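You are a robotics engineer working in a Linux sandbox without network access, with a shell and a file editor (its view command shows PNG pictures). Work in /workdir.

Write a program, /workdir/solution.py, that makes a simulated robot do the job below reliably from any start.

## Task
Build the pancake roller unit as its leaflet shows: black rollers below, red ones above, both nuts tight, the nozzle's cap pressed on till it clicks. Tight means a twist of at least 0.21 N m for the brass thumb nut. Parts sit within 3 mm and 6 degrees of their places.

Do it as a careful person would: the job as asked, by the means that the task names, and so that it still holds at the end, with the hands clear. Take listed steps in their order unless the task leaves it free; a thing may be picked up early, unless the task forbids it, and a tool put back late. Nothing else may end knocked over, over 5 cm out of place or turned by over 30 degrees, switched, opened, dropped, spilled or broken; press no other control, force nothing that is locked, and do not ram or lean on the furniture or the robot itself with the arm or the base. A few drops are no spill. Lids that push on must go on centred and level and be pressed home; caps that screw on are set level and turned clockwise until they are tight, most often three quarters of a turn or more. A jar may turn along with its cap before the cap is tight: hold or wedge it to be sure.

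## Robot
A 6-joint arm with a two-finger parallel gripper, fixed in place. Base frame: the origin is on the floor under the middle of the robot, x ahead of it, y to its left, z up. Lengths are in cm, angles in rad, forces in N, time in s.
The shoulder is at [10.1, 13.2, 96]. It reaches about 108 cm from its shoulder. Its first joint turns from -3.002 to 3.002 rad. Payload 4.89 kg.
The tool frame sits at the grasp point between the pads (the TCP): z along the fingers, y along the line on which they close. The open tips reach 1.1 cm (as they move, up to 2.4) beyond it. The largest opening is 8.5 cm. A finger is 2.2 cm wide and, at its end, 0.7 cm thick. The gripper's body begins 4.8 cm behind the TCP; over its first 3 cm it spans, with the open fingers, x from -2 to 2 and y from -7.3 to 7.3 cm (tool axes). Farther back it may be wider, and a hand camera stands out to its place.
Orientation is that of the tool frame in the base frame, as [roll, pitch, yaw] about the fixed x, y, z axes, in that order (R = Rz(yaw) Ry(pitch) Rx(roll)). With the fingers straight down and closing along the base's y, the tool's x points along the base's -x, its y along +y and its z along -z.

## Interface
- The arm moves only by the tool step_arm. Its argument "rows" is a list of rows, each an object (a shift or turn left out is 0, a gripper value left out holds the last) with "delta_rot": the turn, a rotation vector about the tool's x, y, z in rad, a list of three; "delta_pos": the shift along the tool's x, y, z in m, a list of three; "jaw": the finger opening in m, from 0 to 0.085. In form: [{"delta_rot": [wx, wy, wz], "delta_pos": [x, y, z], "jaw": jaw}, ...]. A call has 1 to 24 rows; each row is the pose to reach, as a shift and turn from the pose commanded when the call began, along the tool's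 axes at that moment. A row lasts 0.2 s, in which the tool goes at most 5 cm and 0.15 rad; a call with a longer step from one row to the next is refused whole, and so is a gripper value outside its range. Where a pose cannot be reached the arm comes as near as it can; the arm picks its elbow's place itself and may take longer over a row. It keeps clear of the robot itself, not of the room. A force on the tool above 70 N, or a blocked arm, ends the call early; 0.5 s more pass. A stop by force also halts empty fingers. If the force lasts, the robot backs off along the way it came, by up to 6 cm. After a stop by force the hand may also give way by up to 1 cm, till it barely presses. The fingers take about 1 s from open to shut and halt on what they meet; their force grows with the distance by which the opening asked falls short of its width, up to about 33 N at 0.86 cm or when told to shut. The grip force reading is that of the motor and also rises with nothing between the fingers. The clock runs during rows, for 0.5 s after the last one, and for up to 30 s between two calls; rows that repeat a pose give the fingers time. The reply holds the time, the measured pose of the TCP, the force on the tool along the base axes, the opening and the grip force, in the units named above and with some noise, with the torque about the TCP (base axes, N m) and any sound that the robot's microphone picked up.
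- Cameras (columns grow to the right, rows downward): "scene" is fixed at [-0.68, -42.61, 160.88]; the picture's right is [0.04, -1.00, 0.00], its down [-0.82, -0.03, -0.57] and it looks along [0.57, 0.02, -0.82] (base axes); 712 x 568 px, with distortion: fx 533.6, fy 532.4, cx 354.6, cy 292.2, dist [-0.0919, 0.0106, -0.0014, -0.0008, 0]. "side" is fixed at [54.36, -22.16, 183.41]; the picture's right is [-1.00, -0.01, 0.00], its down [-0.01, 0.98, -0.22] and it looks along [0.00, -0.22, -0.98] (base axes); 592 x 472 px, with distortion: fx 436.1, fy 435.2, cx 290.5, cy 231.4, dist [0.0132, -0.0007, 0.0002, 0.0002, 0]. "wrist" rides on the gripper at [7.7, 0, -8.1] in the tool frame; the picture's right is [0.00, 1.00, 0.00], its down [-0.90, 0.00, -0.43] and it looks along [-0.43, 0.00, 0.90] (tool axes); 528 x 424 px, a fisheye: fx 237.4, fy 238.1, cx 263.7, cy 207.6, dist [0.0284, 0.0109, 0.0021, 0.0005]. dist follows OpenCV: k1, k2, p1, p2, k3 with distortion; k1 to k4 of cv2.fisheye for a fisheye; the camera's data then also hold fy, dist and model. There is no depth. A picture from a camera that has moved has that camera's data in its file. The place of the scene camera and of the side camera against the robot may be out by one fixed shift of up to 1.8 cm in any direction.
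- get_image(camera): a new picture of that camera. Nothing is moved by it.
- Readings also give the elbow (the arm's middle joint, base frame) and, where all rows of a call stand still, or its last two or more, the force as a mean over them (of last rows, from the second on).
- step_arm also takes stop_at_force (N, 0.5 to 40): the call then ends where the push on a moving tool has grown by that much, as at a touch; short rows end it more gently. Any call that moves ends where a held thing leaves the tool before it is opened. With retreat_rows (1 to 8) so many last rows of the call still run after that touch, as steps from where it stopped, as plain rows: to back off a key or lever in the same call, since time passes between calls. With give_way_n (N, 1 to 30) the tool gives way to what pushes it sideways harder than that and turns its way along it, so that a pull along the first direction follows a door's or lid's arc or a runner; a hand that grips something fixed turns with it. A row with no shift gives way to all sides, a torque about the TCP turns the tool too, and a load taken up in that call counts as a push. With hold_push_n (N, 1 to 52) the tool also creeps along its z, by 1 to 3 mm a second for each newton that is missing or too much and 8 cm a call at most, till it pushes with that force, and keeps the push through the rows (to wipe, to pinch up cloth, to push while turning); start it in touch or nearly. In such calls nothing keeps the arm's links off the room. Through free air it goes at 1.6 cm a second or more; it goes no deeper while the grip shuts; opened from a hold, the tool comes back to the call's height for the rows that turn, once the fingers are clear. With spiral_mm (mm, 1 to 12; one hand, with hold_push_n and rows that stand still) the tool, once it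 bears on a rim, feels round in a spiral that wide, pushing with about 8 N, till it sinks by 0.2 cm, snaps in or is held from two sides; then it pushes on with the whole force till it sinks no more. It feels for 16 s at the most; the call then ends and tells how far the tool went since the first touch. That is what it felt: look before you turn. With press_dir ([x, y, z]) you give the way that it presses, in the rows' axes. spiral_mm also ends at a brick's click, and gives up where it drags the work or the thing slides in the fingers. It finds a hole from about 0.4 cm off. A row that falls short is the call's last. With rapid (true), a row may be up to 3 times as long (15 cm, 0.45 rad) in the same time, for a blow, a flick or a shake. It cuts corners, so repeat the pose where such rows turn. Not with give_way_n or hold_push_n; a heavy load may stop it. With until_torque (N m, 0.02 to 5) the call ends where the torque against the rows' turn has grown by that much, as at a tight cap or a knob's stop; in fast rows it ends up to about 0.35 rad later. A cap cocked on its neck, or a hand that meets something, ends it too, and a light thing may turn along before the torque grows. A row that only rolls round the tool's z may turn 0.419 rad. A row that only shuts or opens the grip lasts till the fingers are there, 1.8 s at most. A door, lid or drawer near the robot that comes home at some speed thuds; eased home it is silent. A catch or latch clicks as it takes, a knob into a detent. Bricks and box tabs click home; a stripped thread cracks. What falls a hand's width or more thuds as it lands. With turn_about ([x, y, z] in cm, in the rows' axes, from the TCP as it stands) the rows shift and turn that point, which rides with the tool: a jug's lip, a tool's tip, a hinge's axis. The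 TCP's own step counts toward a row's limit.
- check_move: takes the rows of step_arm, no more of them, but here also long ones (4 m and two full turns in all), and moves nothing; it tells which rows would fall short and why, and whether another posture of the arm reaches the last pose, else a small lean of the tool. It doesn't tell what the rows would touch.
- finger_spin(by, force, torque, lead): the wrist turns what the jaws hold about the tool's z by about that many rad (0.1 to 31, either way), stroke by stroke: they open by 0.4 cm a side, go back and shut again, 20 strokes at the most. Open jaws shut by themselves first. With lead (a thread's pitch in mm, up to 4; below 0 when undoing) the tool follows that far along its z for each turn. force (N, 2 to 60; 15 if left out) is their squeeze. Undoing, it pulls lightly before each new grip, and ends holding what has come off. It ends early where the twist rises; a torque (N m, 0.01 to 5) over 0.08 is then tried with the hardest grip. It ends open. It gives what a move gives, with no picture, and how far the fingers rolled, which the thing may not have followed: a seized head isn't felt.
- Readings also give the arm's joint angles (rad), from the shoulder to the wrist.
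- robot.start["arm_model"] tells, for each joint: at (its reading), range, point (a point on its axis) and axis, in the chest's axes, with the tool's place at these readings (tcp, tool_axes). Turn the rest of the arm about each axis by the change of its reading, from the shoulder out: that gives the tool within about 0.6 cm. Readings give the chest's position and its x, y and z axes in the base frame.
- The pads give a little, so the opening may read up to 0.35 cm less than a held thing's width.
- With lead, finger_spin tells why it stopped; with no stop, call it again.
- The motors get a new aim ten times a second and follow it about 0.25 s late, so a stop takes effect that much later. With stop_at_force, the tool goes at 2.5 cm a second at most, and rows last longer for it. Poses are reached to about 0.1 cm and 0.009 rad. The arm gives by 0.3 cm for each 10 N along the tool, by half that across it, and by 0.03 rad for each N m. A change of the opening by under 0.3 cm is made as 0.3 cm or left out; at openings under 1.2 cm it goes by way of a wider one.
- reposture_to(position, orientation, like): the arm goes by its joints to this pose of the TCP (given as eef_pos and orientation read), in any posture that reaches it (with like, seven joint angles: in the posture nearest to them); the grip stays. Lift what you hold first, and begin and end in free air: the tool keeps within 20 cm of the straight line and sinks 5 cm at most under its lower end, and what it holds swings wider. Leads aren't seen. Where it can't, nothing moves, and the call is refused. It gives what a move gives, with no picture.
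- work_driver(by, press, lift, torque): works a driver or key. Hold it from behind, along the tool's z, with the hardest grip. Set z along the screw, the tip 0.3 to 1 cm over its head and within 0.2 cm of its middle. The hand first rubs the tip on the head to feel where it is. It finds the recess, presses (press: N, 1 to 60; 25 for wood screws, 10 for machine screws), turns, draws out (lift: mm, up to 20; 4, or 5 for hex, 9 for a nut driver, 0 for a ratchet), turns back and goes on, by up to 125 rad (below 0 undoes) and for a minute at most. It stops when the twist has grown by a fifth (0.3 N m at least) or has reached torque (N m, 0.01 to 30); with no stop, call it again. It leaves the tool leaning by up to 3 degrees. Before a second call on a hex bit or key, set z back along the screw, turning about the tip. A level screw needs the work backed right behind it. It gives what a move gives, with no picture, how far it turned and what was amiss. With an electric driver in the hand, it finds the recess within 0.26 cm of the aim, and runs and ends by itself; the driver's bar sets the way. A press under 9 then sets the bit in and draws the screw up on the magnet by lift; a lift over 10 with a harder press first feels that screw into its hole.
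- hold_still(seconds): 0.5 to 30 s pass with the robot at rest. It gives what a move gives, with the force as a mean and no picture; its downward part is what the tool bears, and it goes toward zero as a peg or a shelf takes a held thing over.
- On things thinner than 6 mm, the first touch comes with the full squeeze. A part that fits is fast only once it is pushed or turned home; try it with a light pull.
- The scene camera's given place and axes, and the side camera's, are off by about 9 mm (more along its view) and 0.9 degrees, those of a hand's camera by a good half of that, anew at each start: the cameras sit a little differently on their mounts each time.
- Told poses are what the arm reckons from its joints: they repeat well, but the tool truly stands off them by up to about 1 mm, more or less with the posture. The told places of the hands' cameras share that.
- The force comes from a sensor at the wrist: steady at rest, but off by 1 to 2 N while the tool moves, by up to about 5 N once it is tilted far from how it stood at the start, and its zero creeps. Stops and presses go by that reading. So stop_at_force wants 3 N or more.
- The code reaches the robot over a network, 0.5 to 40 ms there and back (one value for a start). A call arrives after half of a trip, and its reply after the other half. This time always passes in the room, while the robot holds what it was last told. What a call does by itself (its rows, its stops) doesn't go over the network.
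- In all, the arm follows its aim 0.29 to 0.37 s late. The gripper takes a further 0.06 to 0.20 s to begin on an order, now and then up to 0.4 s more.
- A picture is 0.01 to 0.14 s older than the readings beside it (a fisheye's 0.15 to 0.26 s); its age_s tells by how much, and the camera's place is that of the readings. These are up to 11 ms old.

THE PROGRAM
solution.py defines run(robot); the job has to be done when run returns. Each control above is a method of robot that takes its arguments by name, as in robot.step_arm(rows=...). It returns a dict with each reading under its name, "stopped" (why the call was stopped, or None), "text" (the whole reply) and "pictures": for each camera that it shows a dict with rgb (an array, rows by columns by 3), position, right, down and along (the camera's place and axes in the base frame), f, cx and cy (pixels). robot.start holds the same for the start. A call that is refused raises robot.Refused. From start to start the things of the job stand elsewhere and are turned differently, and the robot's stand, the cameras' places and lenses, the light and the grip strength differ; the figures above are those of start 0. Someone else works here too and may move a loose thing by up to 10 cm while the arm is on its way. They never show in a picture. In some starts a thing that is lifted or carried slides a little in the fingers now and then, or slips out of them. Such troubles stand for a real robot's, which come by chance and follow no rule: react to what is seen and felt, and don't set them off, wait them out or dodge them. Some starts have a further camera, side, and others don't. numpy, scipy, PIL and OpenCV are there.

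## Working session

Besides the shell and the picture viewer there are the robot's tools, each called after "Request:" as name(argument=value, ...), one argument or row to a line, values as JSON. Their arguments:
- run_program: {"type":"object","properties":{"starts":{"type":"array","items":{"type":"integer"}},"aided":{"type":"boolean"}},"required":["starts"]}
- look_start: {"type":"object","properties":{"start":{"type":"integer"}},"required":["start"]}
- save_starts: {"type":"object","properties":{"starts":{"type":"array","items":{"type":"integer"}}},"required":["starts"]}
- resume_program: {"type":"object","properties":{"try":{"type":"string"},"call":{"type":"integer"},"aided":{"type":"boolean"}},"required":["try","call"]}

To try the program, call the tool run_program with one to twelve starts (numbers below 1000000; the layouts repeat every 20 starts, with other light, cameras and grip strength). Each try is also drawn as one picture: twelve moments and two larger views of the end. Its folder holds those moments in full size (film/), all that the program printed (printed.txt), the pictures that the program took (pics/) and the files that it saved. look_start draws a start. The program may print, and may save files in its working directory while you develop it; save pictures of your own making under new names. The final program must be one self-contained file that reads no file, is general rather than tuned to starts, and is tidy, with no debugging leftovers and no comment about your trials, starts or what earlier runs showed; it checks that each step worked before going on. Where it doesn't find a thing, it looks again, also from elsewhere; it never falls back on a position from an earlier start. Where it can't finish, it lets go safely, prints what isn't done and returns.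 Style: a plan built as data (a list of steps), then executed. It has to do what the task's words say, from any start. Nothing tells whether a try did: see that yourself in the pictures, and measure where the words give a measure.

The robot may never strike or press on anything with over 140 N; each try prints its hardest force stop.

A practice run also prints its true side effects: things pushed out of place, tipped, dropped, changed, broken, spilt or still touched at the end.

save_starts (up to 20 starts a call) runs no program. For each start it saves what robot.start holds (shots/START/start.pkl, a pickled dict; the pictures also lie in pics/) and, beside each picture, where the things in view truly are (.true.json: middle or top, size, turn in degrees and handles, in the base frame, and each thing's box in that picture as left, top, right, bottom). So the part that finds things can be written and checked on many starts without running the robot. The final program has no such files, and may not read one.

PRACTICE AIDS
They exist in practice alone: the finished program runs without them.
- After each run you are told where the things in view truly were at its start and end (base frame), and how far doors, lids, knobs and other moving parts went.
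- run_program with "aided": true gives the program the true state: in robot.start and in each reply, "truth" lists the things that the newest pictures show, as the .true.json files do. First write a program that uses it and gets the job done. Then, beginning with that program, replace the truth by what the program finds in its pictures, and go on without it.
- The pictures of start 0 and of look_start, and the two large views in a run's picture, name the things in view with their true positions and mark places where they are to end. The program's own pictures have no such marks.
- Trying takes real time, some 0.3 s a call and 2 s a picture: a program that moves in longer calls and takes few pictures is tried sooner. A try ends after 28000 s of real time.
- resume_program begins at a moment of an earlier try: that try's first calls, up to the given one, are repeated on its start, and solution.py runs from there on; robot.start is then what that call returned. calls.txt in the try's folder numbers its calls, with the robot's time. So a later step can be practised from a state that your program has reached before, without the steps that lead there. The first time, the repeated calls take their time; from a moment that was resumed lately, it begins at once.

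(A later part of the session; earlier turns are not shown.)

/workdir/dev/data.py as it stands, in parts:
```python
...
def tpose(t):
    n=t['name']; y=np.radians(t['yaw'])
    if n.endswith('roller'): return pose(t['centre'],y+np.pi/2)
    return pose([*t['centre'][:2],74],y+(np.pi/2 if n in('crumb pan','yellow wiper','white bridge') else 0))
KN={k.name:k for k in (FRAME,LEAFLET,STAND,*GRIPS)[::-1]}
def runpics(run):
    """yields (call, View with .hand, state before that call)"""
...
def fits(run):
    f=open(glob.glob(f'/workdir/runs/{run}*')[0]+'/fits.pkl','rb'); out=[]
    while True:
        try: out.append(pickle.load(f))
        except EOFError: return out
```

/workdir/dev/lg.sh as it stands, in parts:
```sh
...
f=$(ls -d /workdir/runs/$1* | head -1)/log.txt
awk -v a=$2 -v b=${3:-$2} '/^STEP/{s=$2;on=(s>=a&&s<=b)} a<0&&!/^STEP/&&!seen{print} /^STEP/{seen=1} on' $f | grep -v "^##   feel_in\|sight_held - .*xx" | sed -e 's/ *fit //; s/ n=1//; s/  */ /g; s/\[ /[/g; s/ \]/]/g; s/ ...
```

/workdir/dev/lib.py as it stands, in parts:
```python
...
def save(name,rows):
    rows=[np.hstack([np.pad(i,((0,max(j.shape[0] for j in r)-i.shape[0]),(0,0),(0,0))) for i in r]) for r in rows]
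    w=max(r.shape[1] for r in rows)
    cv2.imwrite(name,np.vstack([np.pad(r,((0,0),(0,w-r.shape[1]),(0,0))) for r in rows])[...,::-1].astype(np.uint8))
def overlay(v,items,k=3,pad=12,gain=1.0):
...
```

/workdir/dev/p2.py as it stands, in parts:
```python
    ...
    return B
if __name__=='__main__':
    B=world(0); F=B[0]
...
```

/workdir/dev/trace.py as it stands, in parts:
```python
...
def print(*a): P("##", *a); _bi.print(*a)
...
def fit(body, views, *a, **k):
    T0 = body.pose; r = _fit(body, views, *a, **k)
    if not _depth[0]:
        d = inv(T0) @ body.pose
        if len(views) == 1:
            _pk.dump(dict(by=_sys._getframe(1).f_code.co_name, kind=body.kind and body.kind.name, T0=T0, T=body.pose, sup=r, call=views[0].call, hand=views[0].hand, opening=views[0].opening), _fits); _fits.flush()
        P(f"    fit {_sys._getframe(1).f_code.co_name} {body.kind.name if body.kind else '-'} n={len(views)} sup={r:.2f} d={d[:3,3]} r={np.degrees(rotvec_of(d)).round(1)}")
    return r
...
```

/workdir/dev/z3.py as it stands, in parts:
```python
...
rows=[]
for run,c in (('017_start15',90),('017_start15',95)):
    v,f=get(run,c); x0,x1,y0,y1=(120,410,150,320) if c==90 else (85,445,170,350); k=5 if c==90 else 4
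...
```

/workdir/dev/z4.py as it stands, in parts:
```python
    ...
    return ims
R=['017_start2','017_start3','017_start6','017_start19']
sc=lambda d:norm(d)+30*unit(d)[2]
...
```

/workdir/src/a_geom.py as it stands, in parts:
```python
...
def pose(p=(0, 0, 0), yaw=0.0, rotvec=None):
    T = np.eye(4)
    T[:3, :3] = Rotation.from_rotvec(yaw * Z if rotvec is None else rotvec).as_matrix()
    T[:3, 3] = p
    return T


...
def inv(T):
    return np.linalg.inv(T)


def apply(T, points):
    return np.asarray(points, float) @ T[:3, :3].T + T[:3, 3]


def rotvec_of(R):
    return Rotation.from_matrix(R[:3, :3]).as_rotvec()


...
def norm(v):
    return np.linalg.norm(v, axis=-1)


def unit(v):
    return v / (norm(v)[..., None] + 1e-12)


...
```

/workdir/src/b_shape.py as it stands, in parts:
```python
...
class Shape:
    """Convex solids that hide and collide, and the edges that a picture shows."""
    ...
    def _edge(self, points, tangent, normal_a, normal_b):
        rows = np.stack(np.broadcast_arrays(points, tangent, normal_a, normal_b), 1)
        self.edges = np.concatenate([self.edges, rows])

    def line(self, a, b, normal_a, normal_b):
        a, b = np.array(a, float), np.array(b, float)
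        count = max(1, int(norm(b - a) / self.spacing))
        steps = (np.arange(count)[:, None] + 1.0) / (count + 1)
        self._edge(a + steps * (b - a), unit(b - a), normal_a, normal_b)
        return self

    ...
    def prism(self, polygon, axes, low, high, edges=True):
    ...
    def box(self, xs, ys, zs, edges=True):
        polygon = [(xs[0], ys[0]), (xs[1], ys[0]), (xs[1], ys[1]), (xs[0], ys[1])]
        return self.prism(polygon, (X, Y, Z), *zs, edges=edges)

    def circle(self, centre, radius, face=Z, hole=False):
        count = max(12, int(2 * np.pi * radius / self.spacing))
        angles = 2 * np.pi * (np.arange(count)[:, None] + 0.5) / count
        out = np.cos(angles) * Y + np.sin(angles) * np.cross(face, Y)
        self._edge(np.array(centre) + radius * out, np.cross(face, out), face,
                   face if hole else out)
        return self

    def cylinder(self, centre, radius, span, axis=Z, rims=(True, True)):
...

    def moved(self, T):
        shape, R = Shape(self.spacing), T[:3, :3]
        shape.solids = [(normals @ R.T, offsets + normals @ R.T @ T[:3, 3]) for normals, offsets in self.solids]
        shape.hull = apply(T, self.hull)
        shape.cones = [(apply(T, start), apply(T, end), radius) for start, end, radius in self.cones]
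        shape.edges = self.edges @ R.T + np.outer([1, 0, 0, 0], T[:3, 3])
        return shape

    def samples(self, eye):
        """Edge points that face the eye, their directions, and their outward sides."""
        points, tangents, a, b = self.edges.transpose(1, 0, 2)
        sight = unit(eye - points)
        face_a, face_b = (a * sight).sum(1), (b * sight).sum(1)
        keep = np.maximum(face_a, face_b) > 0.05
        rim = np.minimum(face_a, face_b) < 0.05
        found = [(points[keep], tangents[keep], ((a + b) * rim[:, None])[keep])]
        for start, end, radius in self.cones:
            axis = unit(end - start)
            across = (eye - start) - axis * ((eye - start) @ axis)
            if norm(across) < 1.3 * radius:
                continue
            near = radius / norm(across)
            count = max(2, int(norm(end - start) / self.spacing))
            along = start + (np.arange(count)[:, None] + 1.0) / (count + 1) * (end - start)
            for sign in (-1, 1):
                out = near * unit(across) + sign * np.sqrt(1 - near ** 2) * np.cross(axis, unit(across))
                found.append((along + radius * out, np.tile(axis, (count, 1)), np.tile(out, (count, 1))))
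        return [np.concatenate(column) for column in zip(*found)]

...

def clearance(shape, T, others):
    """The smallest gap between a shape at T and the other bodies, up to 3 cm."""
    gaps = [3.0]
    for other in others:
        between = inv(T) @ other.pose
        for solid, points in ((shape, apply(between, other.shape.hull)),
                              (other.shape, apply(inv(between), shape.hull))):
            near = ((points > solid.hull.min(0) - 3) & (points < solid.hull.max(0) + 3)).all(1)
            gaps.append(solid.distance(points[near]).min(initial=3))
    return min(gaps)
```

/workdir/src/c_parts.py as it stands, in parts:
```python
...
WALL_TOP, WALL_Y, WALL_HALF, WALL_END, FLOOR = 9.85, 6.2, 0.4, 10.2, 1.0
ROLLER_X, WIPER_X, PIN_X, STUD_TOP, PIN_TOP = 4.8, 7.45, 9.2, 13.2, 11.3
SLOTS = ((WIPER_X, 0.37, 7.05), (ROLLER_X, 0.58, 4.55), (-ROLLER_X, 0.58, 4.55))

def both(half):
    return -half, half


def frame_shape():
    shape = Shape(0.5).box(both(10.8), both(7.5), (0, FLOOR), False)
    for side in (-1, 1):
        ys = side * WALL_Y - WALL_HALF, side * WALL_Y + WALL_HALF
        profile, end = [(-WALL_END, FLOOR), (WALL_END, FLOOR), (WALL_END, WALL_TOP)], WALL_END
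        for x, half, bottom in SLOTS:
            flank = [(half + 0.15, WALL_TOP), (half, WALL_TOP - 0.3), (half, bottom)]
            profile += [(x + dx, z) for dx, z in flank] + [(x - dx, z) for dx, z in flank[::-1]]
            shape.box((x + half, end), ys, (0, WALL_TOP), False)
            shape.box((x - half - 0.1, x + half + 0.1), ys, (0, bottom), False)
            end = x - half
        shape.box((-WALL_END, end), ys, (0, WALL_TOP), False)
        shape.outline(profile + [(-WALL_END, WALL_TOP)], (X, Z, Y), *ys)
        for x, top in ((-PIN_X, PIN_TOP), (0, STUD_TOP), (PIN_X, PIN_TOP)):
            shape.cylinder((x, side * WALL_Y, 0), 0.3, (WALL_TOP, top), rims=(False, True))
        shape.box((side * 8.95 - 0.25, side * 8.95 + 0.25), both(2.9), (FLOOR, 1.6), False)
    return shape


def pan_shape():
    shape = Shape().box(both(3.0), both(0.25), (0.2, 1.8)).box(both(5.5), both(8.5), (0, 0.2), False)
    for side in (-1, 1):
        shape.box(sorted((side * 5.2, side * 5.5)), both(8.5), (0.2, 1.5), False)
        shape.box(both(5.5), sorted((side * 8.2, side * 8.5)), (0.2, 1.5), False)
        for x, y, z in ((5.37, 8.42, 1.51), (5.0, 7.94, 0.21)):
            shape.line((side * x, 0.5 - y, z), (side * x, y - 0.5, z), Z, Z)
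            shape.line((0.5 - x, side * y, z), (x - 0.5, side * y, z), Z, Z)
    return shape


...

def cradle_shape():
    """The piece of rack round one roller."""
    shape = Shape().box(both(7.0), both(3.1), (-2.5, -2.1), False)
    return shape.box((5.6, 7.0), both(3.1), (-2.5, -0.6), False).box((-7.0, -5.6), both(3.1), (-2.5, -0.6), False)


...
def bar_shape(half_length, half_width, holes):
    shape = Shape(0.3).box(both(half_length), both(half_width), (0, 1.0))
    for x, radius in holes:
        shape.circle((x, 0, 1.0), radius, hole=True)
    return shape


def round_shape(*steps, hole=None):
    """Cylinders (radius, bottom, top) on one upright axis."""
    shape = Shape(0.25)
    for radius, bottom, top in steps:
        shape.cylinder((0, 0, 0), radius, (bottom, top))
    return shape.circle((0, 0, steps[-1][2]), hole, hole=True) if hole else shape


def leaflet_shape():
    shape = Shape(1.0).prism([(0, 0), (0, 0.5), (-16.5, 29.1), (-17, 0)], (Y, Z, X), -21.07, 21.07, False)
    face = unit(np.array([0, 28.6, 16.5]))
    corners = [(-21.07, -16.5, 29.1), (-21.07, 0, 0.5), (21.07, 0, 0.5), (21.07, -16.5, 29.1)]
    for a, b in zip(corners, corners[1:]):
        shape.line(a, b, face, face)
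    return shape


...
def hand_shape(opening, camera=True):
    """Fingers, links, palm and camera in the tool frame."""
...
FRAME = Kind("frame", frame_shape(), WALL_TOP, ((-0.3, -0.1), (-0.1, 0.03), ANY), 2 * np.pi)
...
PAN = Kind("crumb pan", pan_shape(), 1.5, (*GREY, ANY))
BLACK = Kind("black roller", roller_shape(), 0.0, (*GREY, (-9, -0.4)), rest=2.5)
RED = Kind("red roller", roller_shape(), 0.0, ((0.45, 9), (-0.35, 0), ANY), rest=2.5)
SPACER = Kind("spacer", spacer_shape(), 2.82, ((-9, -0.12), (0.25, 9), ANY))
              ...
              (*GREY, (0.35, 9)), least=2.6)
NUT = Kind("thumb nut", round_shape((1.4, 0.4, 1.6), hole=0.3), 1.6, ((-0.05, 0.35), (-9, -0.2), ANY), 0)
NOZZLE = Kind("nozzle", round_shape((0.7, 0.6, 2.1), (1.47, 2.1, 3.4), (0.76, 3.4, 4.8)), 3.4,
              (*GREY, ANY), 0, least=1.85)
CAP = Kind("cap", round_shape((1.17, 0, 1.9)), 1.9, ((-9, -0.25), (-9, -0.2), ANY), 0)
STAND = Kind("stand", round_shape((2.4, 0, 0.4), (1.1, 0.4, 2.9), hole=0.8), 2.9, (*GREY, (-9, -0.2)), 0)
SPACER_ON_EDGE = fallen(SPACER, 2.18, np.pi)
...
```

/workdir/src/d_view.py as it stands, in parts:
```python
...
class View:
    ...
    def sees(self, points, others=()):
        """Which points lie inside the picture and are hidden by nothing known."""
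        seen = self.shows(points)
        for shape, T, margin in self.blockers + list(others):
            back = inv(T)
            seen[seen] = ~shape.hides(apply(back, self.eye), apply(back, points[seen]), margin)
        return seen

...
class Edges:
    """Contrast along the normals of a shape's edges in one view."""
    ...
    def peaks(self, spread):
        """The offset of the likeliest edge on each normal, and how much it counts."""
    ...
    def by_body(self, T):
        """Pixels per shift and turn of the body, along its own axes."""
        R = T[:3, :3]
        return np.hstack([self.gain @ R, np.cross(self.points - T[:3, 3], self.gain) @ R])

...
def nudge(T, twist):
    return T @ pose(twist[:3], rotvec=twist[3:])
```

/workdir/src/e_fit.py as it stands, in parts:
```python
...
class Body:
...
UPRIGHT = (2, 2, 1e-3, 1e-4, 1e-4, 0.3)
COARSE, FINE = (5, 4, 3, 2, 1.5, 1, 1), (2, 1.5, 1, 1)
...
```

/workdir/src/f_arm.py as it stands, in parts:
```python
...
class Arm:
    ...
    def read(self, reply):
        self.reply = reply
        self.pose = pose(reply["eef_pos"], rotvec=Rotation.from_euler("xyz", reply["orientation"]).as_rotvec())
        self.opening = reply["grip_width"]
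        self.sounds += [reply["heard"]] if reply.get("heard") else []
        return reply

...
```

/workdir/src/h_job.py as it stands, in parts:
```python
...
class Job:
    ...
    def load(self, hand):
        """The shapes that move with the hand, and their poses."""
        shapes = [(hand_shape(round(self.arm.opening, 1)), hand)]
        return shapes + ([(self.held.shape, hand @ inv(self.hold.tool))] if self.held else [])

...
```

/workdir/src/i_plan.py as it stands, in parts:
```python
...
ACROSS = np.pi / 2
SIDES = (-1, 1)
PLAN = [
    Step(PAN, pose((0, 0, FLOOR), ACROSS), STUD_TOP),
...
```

View /tmp/a.png

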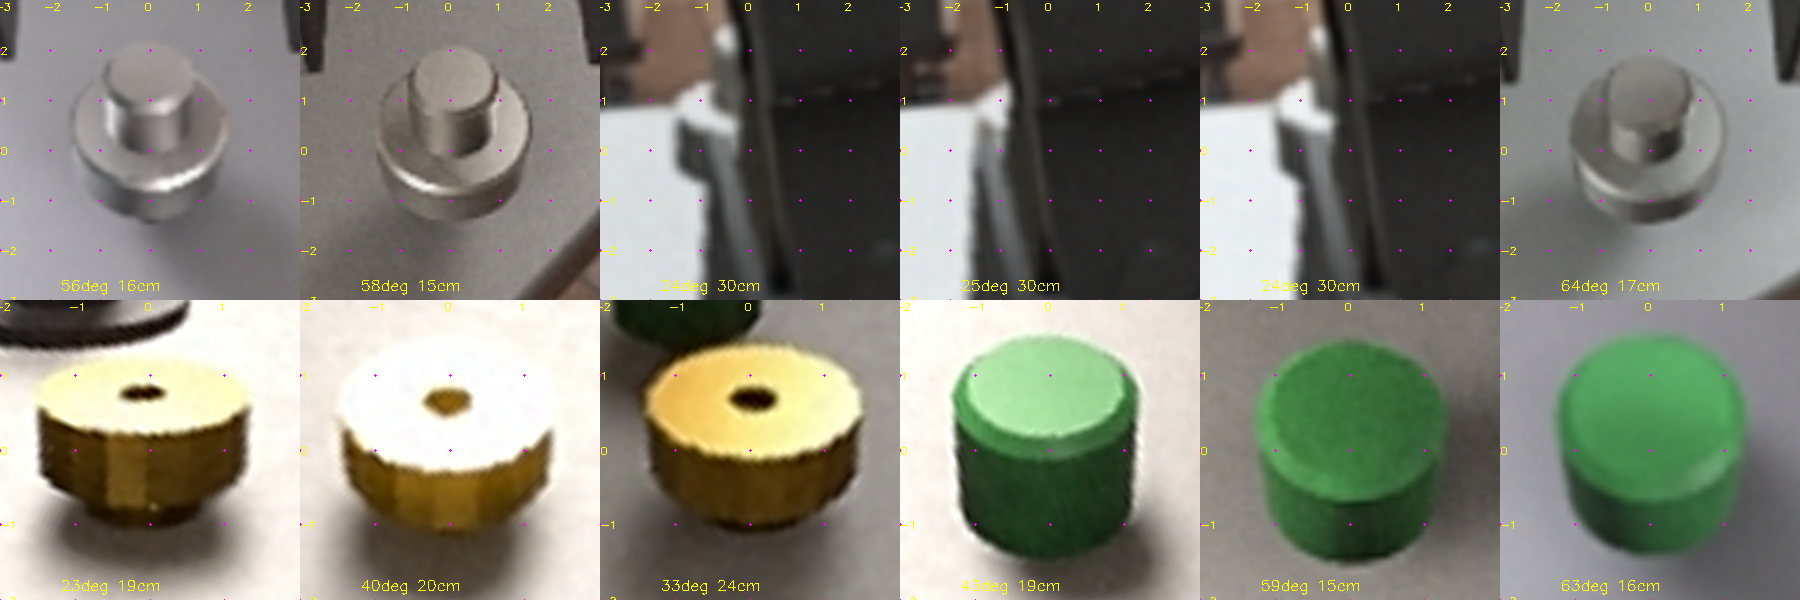

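```bash
cd /workdir && python3 - <<'E'
def sub(f,a,b):
    s=open(f).read(); assert s.count(a)==1,(f,a,s.count(a)); open(f,'w').write(s.replace(a,b))
f='src/b_shape.py'
s=open(f).read(); i=s.index("    def circle("); j=s.index("    def moved(")
s=s[:i]+'''    def circle(self, centre, radius, axis=Z, faces=((0, 1), (0, 1))):
        """The edge between two faces, whose normals are given outwards and along the axis."""
        count = max(12, int(2 * np.pi * radius / self.spacing))
        angles = 2 * np.pi * (np.arange(count)[:, None] + 0.5) / count
        out = np.cos(angles) * Y + np.sin(angles) * np.cross(axis, Y)
        self._edge(np.array(centre) + radius * out, np.cross(axis, out), *(a * out + b * axis for a, b in faces))
        return self

    def lathe(self, profile, centre=(0, 0, 0), axis=Z):
        """A round solid whose profile, as (radius, height), is given from the bottom up."""
        centre, side = np.array(centre, float), np.cross(axis, Y)
        points = np.array([(0, profile[0][1]), *profile, (0, profile[-1][1])], float)
        normals = unit(np.diff(points, axis=0))[:, ::-1] * [1, -1]
        angles = np.arange(12) * np.pi / 6
        for i, (radius, height) in enumerate(profile):
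            self.circle(centre + height * axis, radius, axis, normals[i:i + 2])
        for (below, low), (above, high) in zip(profile, profile[1:]):
            if high > low:
                ring = min(below, above) * np.c_[np.cos(angles), np.sin(angles)] + [centre @ Y, centre @ side]
                self.prism(ring, (Y, side, axis), low, high, False)
            if high > low + 0.45:
                self.cones.append((centre + low * axis, centre + high * axis, below, above))
        return self

'''+s[j:]
s=s.replace("[(apply(T, start), apply(T, end), radius) for start, end, radius in self.cones]","[(apply(T, start), apply(T, end), *radii) for start, end, *radii in self.cones]")
i=s.index("        for start, end, radius in self.cones:"); j=s.index("        return [np.concatenate(column)")
s=s[:i]+'''        for start, end, below, above in self.cones:
            axis, length = unit(end - start), norm(end - start)
            level = (eye - start) @ axis
            across = eye - start - level * axis
            near = (below + (above - below) * level / length) / (norm(across) + 1e-9)
            if abs(near) > 0.77:
                continue
            count = max(2, int(length / self.spacing))
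            steps = (np.arange(count)[:, None] + 1.0) / (count + 1)
            for sign in (-1, 1):
                out = near * unit(across) + sign * np.sqrt(1 - near ** 2) * np.cross(axis, unit(across))
                a, b = start + below * out, end + above * out
                found.append((a + steps * (b - a), np.tile(unit(b - a), (count, 1)), np.tile(out, (count, 1))))
'''+s[j:]
s=s.replace("\n\n\n\ndef clearance","\n\n\ndef clearance")
open(f,'w').write(s)
f='src/c_parts.py'
sub(f,"shape.cylinder((x, side * WALL_Y, 0), 0.3, (WALL_TOP, top), rims=(False, True))","shape.lathe([(0.3, WALL_TOP), (0.3, top)], (x, side * WALL_Y, 0))")
s=open(f).read()
i=s.index("def pan_shape"); j=s.index("def cradle_shape")
s=s[:i]+'''def pan_shape(a=5.5, b=8.5, c=0.15, h=1.5, fa=3.0, fb=0.3, fh=1.8, fl=0.2, ia=5.3, ib=8.3):
    shape = Shape().box(both(fa), both(fb), (fl, fh)).box(both(a), both(b), (0, fl), False)
    for out, along, half, length in ((X, Y, a, b), (-X, Y, a, b), (Y, X, b, a), (-Y, X, b, a)):
        shape.prism([(half - c, -length), (half, -length), (half, length), (half - c, length)], (out, along, Z), 0, h, False)
        end = (length - 0.6) * along
        for inset, z, faces in ((0, 0.0, (out, -Z)), (0, h, (out, Z)), (c, h, (-out, Z))):
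            middle = (half - inset) * out + z * Z
            shape.line(middle - end, middle + end, *faces)
    return shape


def roller_shape(r=1.8, l=5.0, cr=0.1, cl=0.1, ar=0.5, al=7.5):
    half = [(r, l - cl), (r - cr, l), (ar, l), (ar, al)]
    return Shape().lathe([(radius, -x) for radius, x in half[::-1]] + half, axis=X)


'''+s[j:]
i=s.index("def round_shape"); j=s.index("def leaflet_shape")
s=s[:i]+'''def round_shape(*profile, hole=None):
    shape = Shape(0.25).lathe(profile)
    return shape.circle((0, 0, profile[-1][1]), hole) if hole else shape


'''+s[j:]
s=s.replace("shape.circle((x, 0, 1.0), radius, hole=True)","shape.circle((x, 0, 1.0), radius)")
s=s.replace("round_shape((1.4, 0.4, 1.6), hole=0.3)","round_shape((0.9, 0), (0.9, 0.5), (1.37, 0.5), (1.37, 1.6), hole=0.3)")
s=s.replace("round_shape((0.7, 0.6, 2.1), (1.47, 2.1, 3.4), (0.76, 3.4, 4.8))","round_shape((0.4, 0), (0.7, 0.8), (0.7, 2.1), (1.5, 2.1), (1.5, 3.25), (1.35, 3.4), (0.76, 3.4), (0.76, 4.65), (0.68, 4.8))")
s=s.replace("round_shape((1.17, 0, 1.9))","round_shape((1.17, 0), (1.17, 1.7), (1.0, 1.9))")
s=s.replace("round_shape((2.4, 0, 0.4), (1.1, 0.4, 2.9), hole=0.8)","round_shape((2.4, 0), (2.4, 0.4), (1.1, 0.4), (1.1, 2.9), hole=0.8)")
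open(f,'w').write(s)
E
cd dev && cat > dims.py <<'E'
from data import *
import sys
np.set_printoptions(suppress=True,precision=3,linewidth=200)
def collect(names,runs,far=34):
    objs=[]
    for run in runs:
        P={c:(v,s) for c,v,s in runpics(run)}; F=fits(run); op={f['call']:f['opening'] for f in F}
        for c,(v,s) in P.items(): v.blockers=[(hand_shape(round(op.get(c,8.5),1),False),v.hand,.15)]
        s0=pickle.load(open(glob.glob(f'/workdir/runs/{run}*/state0.pkl')[0],'rb'))
        last=None
        for f in F:
            if f['kind'] not in names: continue
            v=P[f['call']][0]
            if f['by']=='take' and f['sup']>.45:
                V=[v]
                if any(e[0]==f['kind'] and norm((e[1]-f['T'])[:3,3])<.7 for e in s0['loose']):
                    V+=[w for c,(w,s) in P.items() if c<s0['n'] and norm(w.eye-f['T'][:3,3])<far and w.sees(f['T'][None,:3,3]+Z,[(FRAME.shape,s0['fixed'][0][1],1)])[0]]
                objs.append([f['T'],V,'take'])
            if f['by']=='sight_held' and last=='take' and f['sup']>.45: objs.append([f['T0'],[v],'held'])
            if f['by']=='inspect' and f['sup']>.5 and f['kind'] in('thumb nut','nozzle','cap','red roller'): objs.append([f['T'],[v],'seat'])
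            last=f['by']
    return objs
def dimfit(build,x0,sig,objs,sched=(4,3,2,2,1.5,1,1,1,1)):
    x=np.array(x0,float); n=len(x); sig=np.array(sig,float)*np.ones(n)
    for spread in sched:
        sh=build(*x); shs=[build(*(x+1e-6*e)) for e in np.eye(n)]
        H=np.diag(1/sig**2); g=-(x-x0)/sig**2; blocks=[]
        for o in objs:
            T=o[0]; J=[];r=[];w=[]
            for v in o[1]:
                e=Edges(v,sh,T,max(2,2*spread))
                if not e.count: continue
                eye=apply(inv(T),v.eye); P0=apply(T,sh.samples(eye)[0]); idx=norm(e.points[:,None]-P0).argmin(1); cols=[]
                for s1 in shs:
                    P1=apply(T,s1.samples(eye)[0]); cols.append(((P1[idx]-P0[idx])*e.gain).sum(1)/1e-6 if len(P1)==len(P0) else np.zeros(e.count))
                m,ww=e.peaks(spread); J.append(np.c_[np.array(cols).T,e.by_body(T)[:,[0,1,5]]]); r.append(m); w.append(ww/(1+(m/(.6*spread))**2)**2)
            if not J: blocks.append(None); continue
            J=np.vstack(J);r=np.concatenate(r);w=np.concatenate(w); A=J.T@(w[:,None]*J); b=J.T@(w*r)
            C=np.linalg.inv(A[n:,n:]+np.eye(3)); H+=A[:n,:n]-A[:n,n:]@C@A[n:,:n]; g+=b[:n]-A[:n,n:]@C@b[n:]; blocks.append((A,b,C))
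        d=np.linalg.solve(H,g); x+=d
        for o,B in zip(objs,blocks):
            if B: p=B[2]@(B[1][n:]-B[0][n:,:n]@d); o[0]=nudge(o[0],np.r_[p[:2],0,0,0,p[2]])
    return x
def report(sh,objs):
    out=[]
    for T,V,by in objs:
        b=Body(sh,T)
        if by=='take':
            s=fit(b,V[:1],UPRIGHT,(3,)+FINE); d=(b.pose-T)[:3,3]; h=V[0].hand
            if len(V)>2: out.append((0,s,d@h[:3,0],0,0))
        elif by=='held':
            h=V[0].hand; s=fit(b,V,(0.5,0.03,0.5,0.004,0.2,0.006),(8,6,4,3)+FINE,pivot=h@pose(1.8*Z)); D=inv(h)@b.pose@inv(T)@h
            out.append((1,s,*(apply(D,[0,0,1.8])-[0,0,1.8])[[0,2]],np.degrees(rotvec_of(D)[1])))
    out=np.array(out)
    for k,name in enumerate(('take','held')):
        o=out[out[:,0]==k][:,1:]; print('  ',name,len(o),'med',np.median(o,0).round(2),'min',o.min(0).round(2),'max',o.max(0).round(2))
R=['017_start2','017_start3','017_start6','017_start9','017_start15','017_start19']
JOBS=dict(
 pan=(['crumb pan'],lambda *x:pan_shape(*x),[5.5,8.5,.15,1.5,3,.3,1.8,.2],.2),
 roller=(['red roller','black roller'],roller_shape,[1.8,5,.1,.1,.5,7.5],.1),
 nut=(['thumb nut'],lambda a,z,r,h,o:round_shape((a,0),(a,z),(r,z),(r,h),hole=o),[.9,.5,1.37,1.6,.3],[.1,.1,.1,.01,.1]),
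 cap=(['cap'],lambda r,z,q,h:round_shape((r,0),(r,z),(q,h)),[1.17,1.7,1.0,1.9],.1),
 nozzle=(['nozzle'],lambda a,z0,s,z1,r,z2,q,z3,n,z4,t:round_shape((a,0),(s,z0),(s,z1),(r,z1),(r,z2),(q,z3),(n,z3),(n,z4),(t,4.8)),[.4,.8,.7,2.1,1.5,3.25,1.35,3.4,.76,4.65,.68],.1),
 wiper=(['wiper'],lambda a,b,c,d,h,lo,hi:Shape(.3).box(both(a),both(b),(0,h)).box((a,c),both(d),(lo,hi)).box((-c,-a),both(d),(lo,hi)),[5.2,.6,6.9,.3,2.7,0,2.7],.1),
)
if __name__=='__main__':
  ims=[]
  for name in sys.argv[1:]:
    names,build,x0,sig=JOBS[name]; objs=collect(names,R); x=dimfit(build,x0,sig,objs); print(name,len(objs),x); sh=build(*x); report(sh,objs)
    pick=[o for o in objs if o[2]=='take'][:2]+[o for o in objs if o[2]=='held'][:2]
    ims.append([overlay(o[1][0],[(sh,o[0])],5 if name in('nut','cap','nozzle') else 2,5) for o in pick[::1 if name in('nut','cap','nozzle') else 2]])
  save('/tmp/a.png',ims)
E
python3 dims.py pan roller nut cap nozzle wiper
```

```text
pan 16 [ 5.315  8.214 -0.006  1.603  2.88   0.285  1.787  0.463]
numpy/_core/fromnumeric.py:3860: RuntimeWarning: Mean of empty slice.
  return _methods._mean(a, axis=axis, dtype=dtype,
numpy/_core/_methods.py:136: RuntimeWarning: invalid value encountered in divide
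  ret = um.true_divide(
Traceback (most recent call last):
  File "/workdir/dev/dims.py", line 69, in <module>
    names,build,x0,sig=JOBS[name]; objs=collect(names,R); x=dimfit(build,x0,sig,objs); print(name,len(objs),x); sh=build(*x); report(sh,objs)
                                                                                                                              ~~~~~~^^^^^^^^^
  File "/workdir/dev/dims.py", line 56, in report
    o=out[out[:,0]==k][:,1:]; print('  ',name,len(o),'med',np.median(o,0).round(2),'min',o.min(0).round(2),'max',o.max(0).round(2))
                                                                                         ~~~~~^^^
ValueError: zero-size array to reduction operation minimum which has no identity
```

View /tmp/a.png

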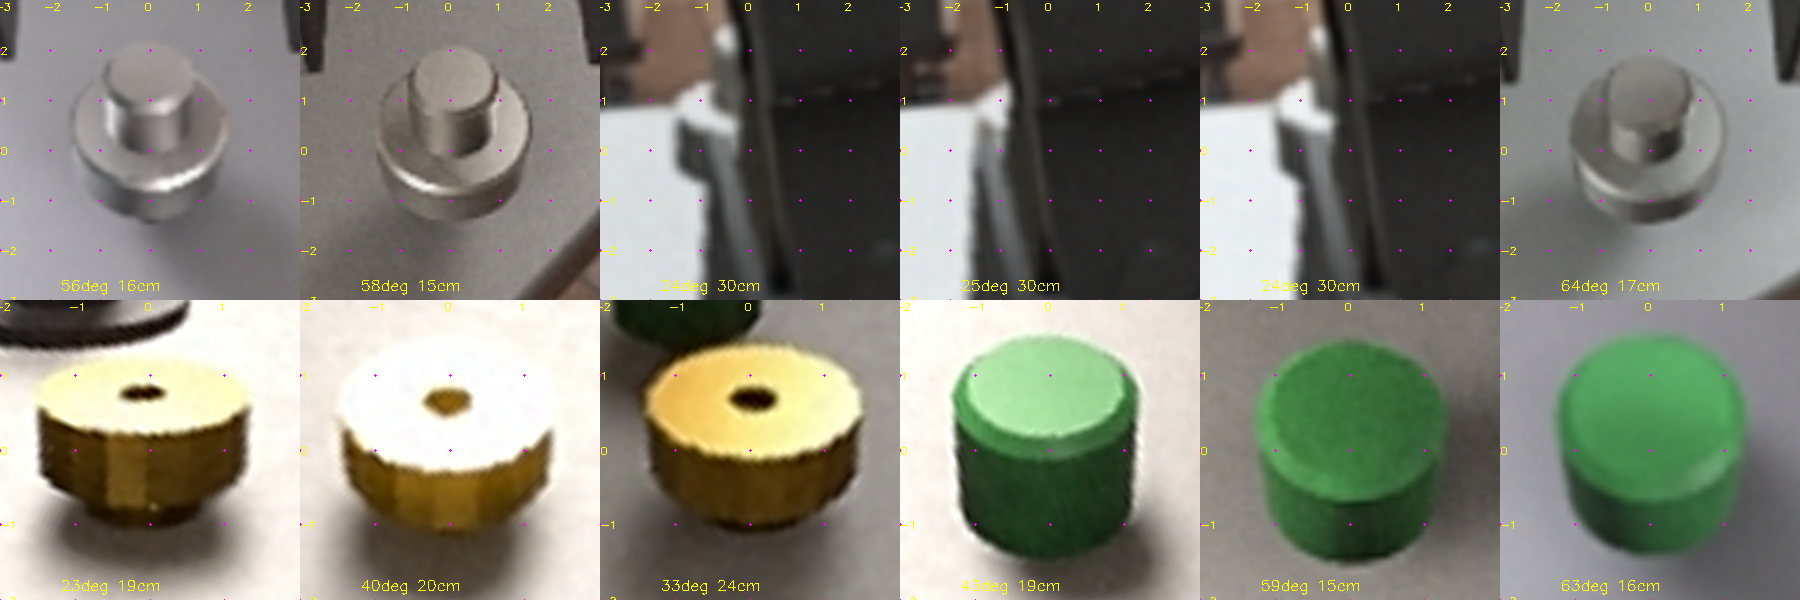

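```bash
cd /workdir && python3 - <<'E'
f='src/c_parts.py'
s=open(f).read()
i=s.index("def pan_shape"); j=s.index("def roller_shape")
s=s[:i]+'''def pan_shape(a=5.5, b=8.5, ia=5.3, ib=8.25, h=1.55, fa=3.0, fb=0.3, fh=1.8, fl=0.3, z0=0.05):
    shape = Shape().box(both(fa), both(fb), (fl, fh)).box(both(a), both(b), (z0, fl), False)
    for side, (out, along, half, rim, length) in product(SIDES, ((X, Y, a, ia, b), (Y, X, b, ib, a))):
        out, end = side * out, (length - 0.7) * along
        shape.prism([(rim, -length), (half, -length), (half, length), (rim, length)], (out, along, Z), z0, 1.4, False)
        for middle, faces in ((half * out + z0 * Z, (out, -Z)), (rim * out + h * Z, (Z, Z))):
            shape.line(middle - end, middle + end, *faces)
    return shape


'''+s[j:]
s=s.replace("SLOTS = (","SIDES = (-1, 1)\nSLOTS = (")
open(f,'w').write(s)
s=open('src/i_plan.py').read().replace("SIDES = (-1, 1)\n","");open('src/i_plan.py','w').write(s)
s=open('dev/dims.py').read().replace("far=34","far=44").replace("[5.5,8.5,.15,1.5,3,.3,1.8,.2],.2","[5.5,8.5,5.3,8.25,1.55,3,.3,1.8,.3,.05],[.2]*9+[.03]");open('dev/dims.py','w').write(s)
E
cd dev; python3 dims.py pan roller nut cap nozzle wiper
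```

```text
pan 16 [5.5   8.519 5.355 8.416 1.263 2.954 0.287 1.703 0.464 0.291]
   take 7 med [ 0.79 -0.01  0.    0.  ] min [ 0.7  -0.09  0.    0.  ] max [0.85 0.01 0.   0.  ]
   held 7 med [ 0.82  0.03 -0.15 -0.17] min [ 0.76 -0.25 -0.28 -1.82] max [ 0.86  0.12 -0.04  0.09]
roller 58 [1.815 5.024 0.24  0.117 0.471 7.463]
   take 22 med [0.75 0.   0.   0.  ] min [ 0.62 -0.08  0.    0.  ] max [0.82 0.02 0.   0.  ]
   held 23 med [ 0.65 -0.   -0.02  0.25] min [ 0.44 -0.21 -0.11 -0.64] max [0.75 0.11 0.13 1.19]
nut 24 [0.86  0.649 1.371 1.595 0.276]
   take 8 med [0.94 0.   0.   0.  ] min [ 0.89 -0.11  0.    0.  ] max [0.98 0.04 0.   0.  ]
   held 8 med [ 0.81  0.02 -0.03 -0.28] min [ 0.69 -0.03 -0.11 -1.63] max [0.88 0.09 0.04 0.13]
cap 9 [1.179 1.756 1.192 1.787]
   take 3 med [ 0.9  -0.01  0.    0.  ] min [ 0.89 -0.03  0.    0.  ] max [0.91 0.06 0.   0.  ]
   held 3 med [ 0.79 -0.    0.01  0.51] min [ 0.7  -0.   -0.04  0.04] max [0.84 0.03 0.02 0.69]
nozzle 9 [0.384 0.744 0.783 2.135 1.463 3.224 1.407 3.415 0.792 4.605 0.676]
   take 3 med [0.68 0.   0.   0.  ] min [ 0.68 -0.    0.    0.  ] max [0.76 0.02 0.   0.  ]
   held 3 med [ 0.7   0.01 -0.01  0.55] min [ 0.68  0.01 -0.03 -0.11] max [ 0.86  0.03 -0.    0.79]
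wiper 11 [5.13  0.587 6.832 0.293 2.651 0.11  2.672]
   take 6 med [ 0.93 -0.01  0.    0.  ] min [ 0.9  -0.13  0.    0.  ] max [0.95 0.06 0.   0.  ]
   held 5 med [ 0.86  0.   -0.    0.1 ] min [ 0.75 -0.01 -0.27 -0.38] max [0.95 0.08 0.15 1.42]
```

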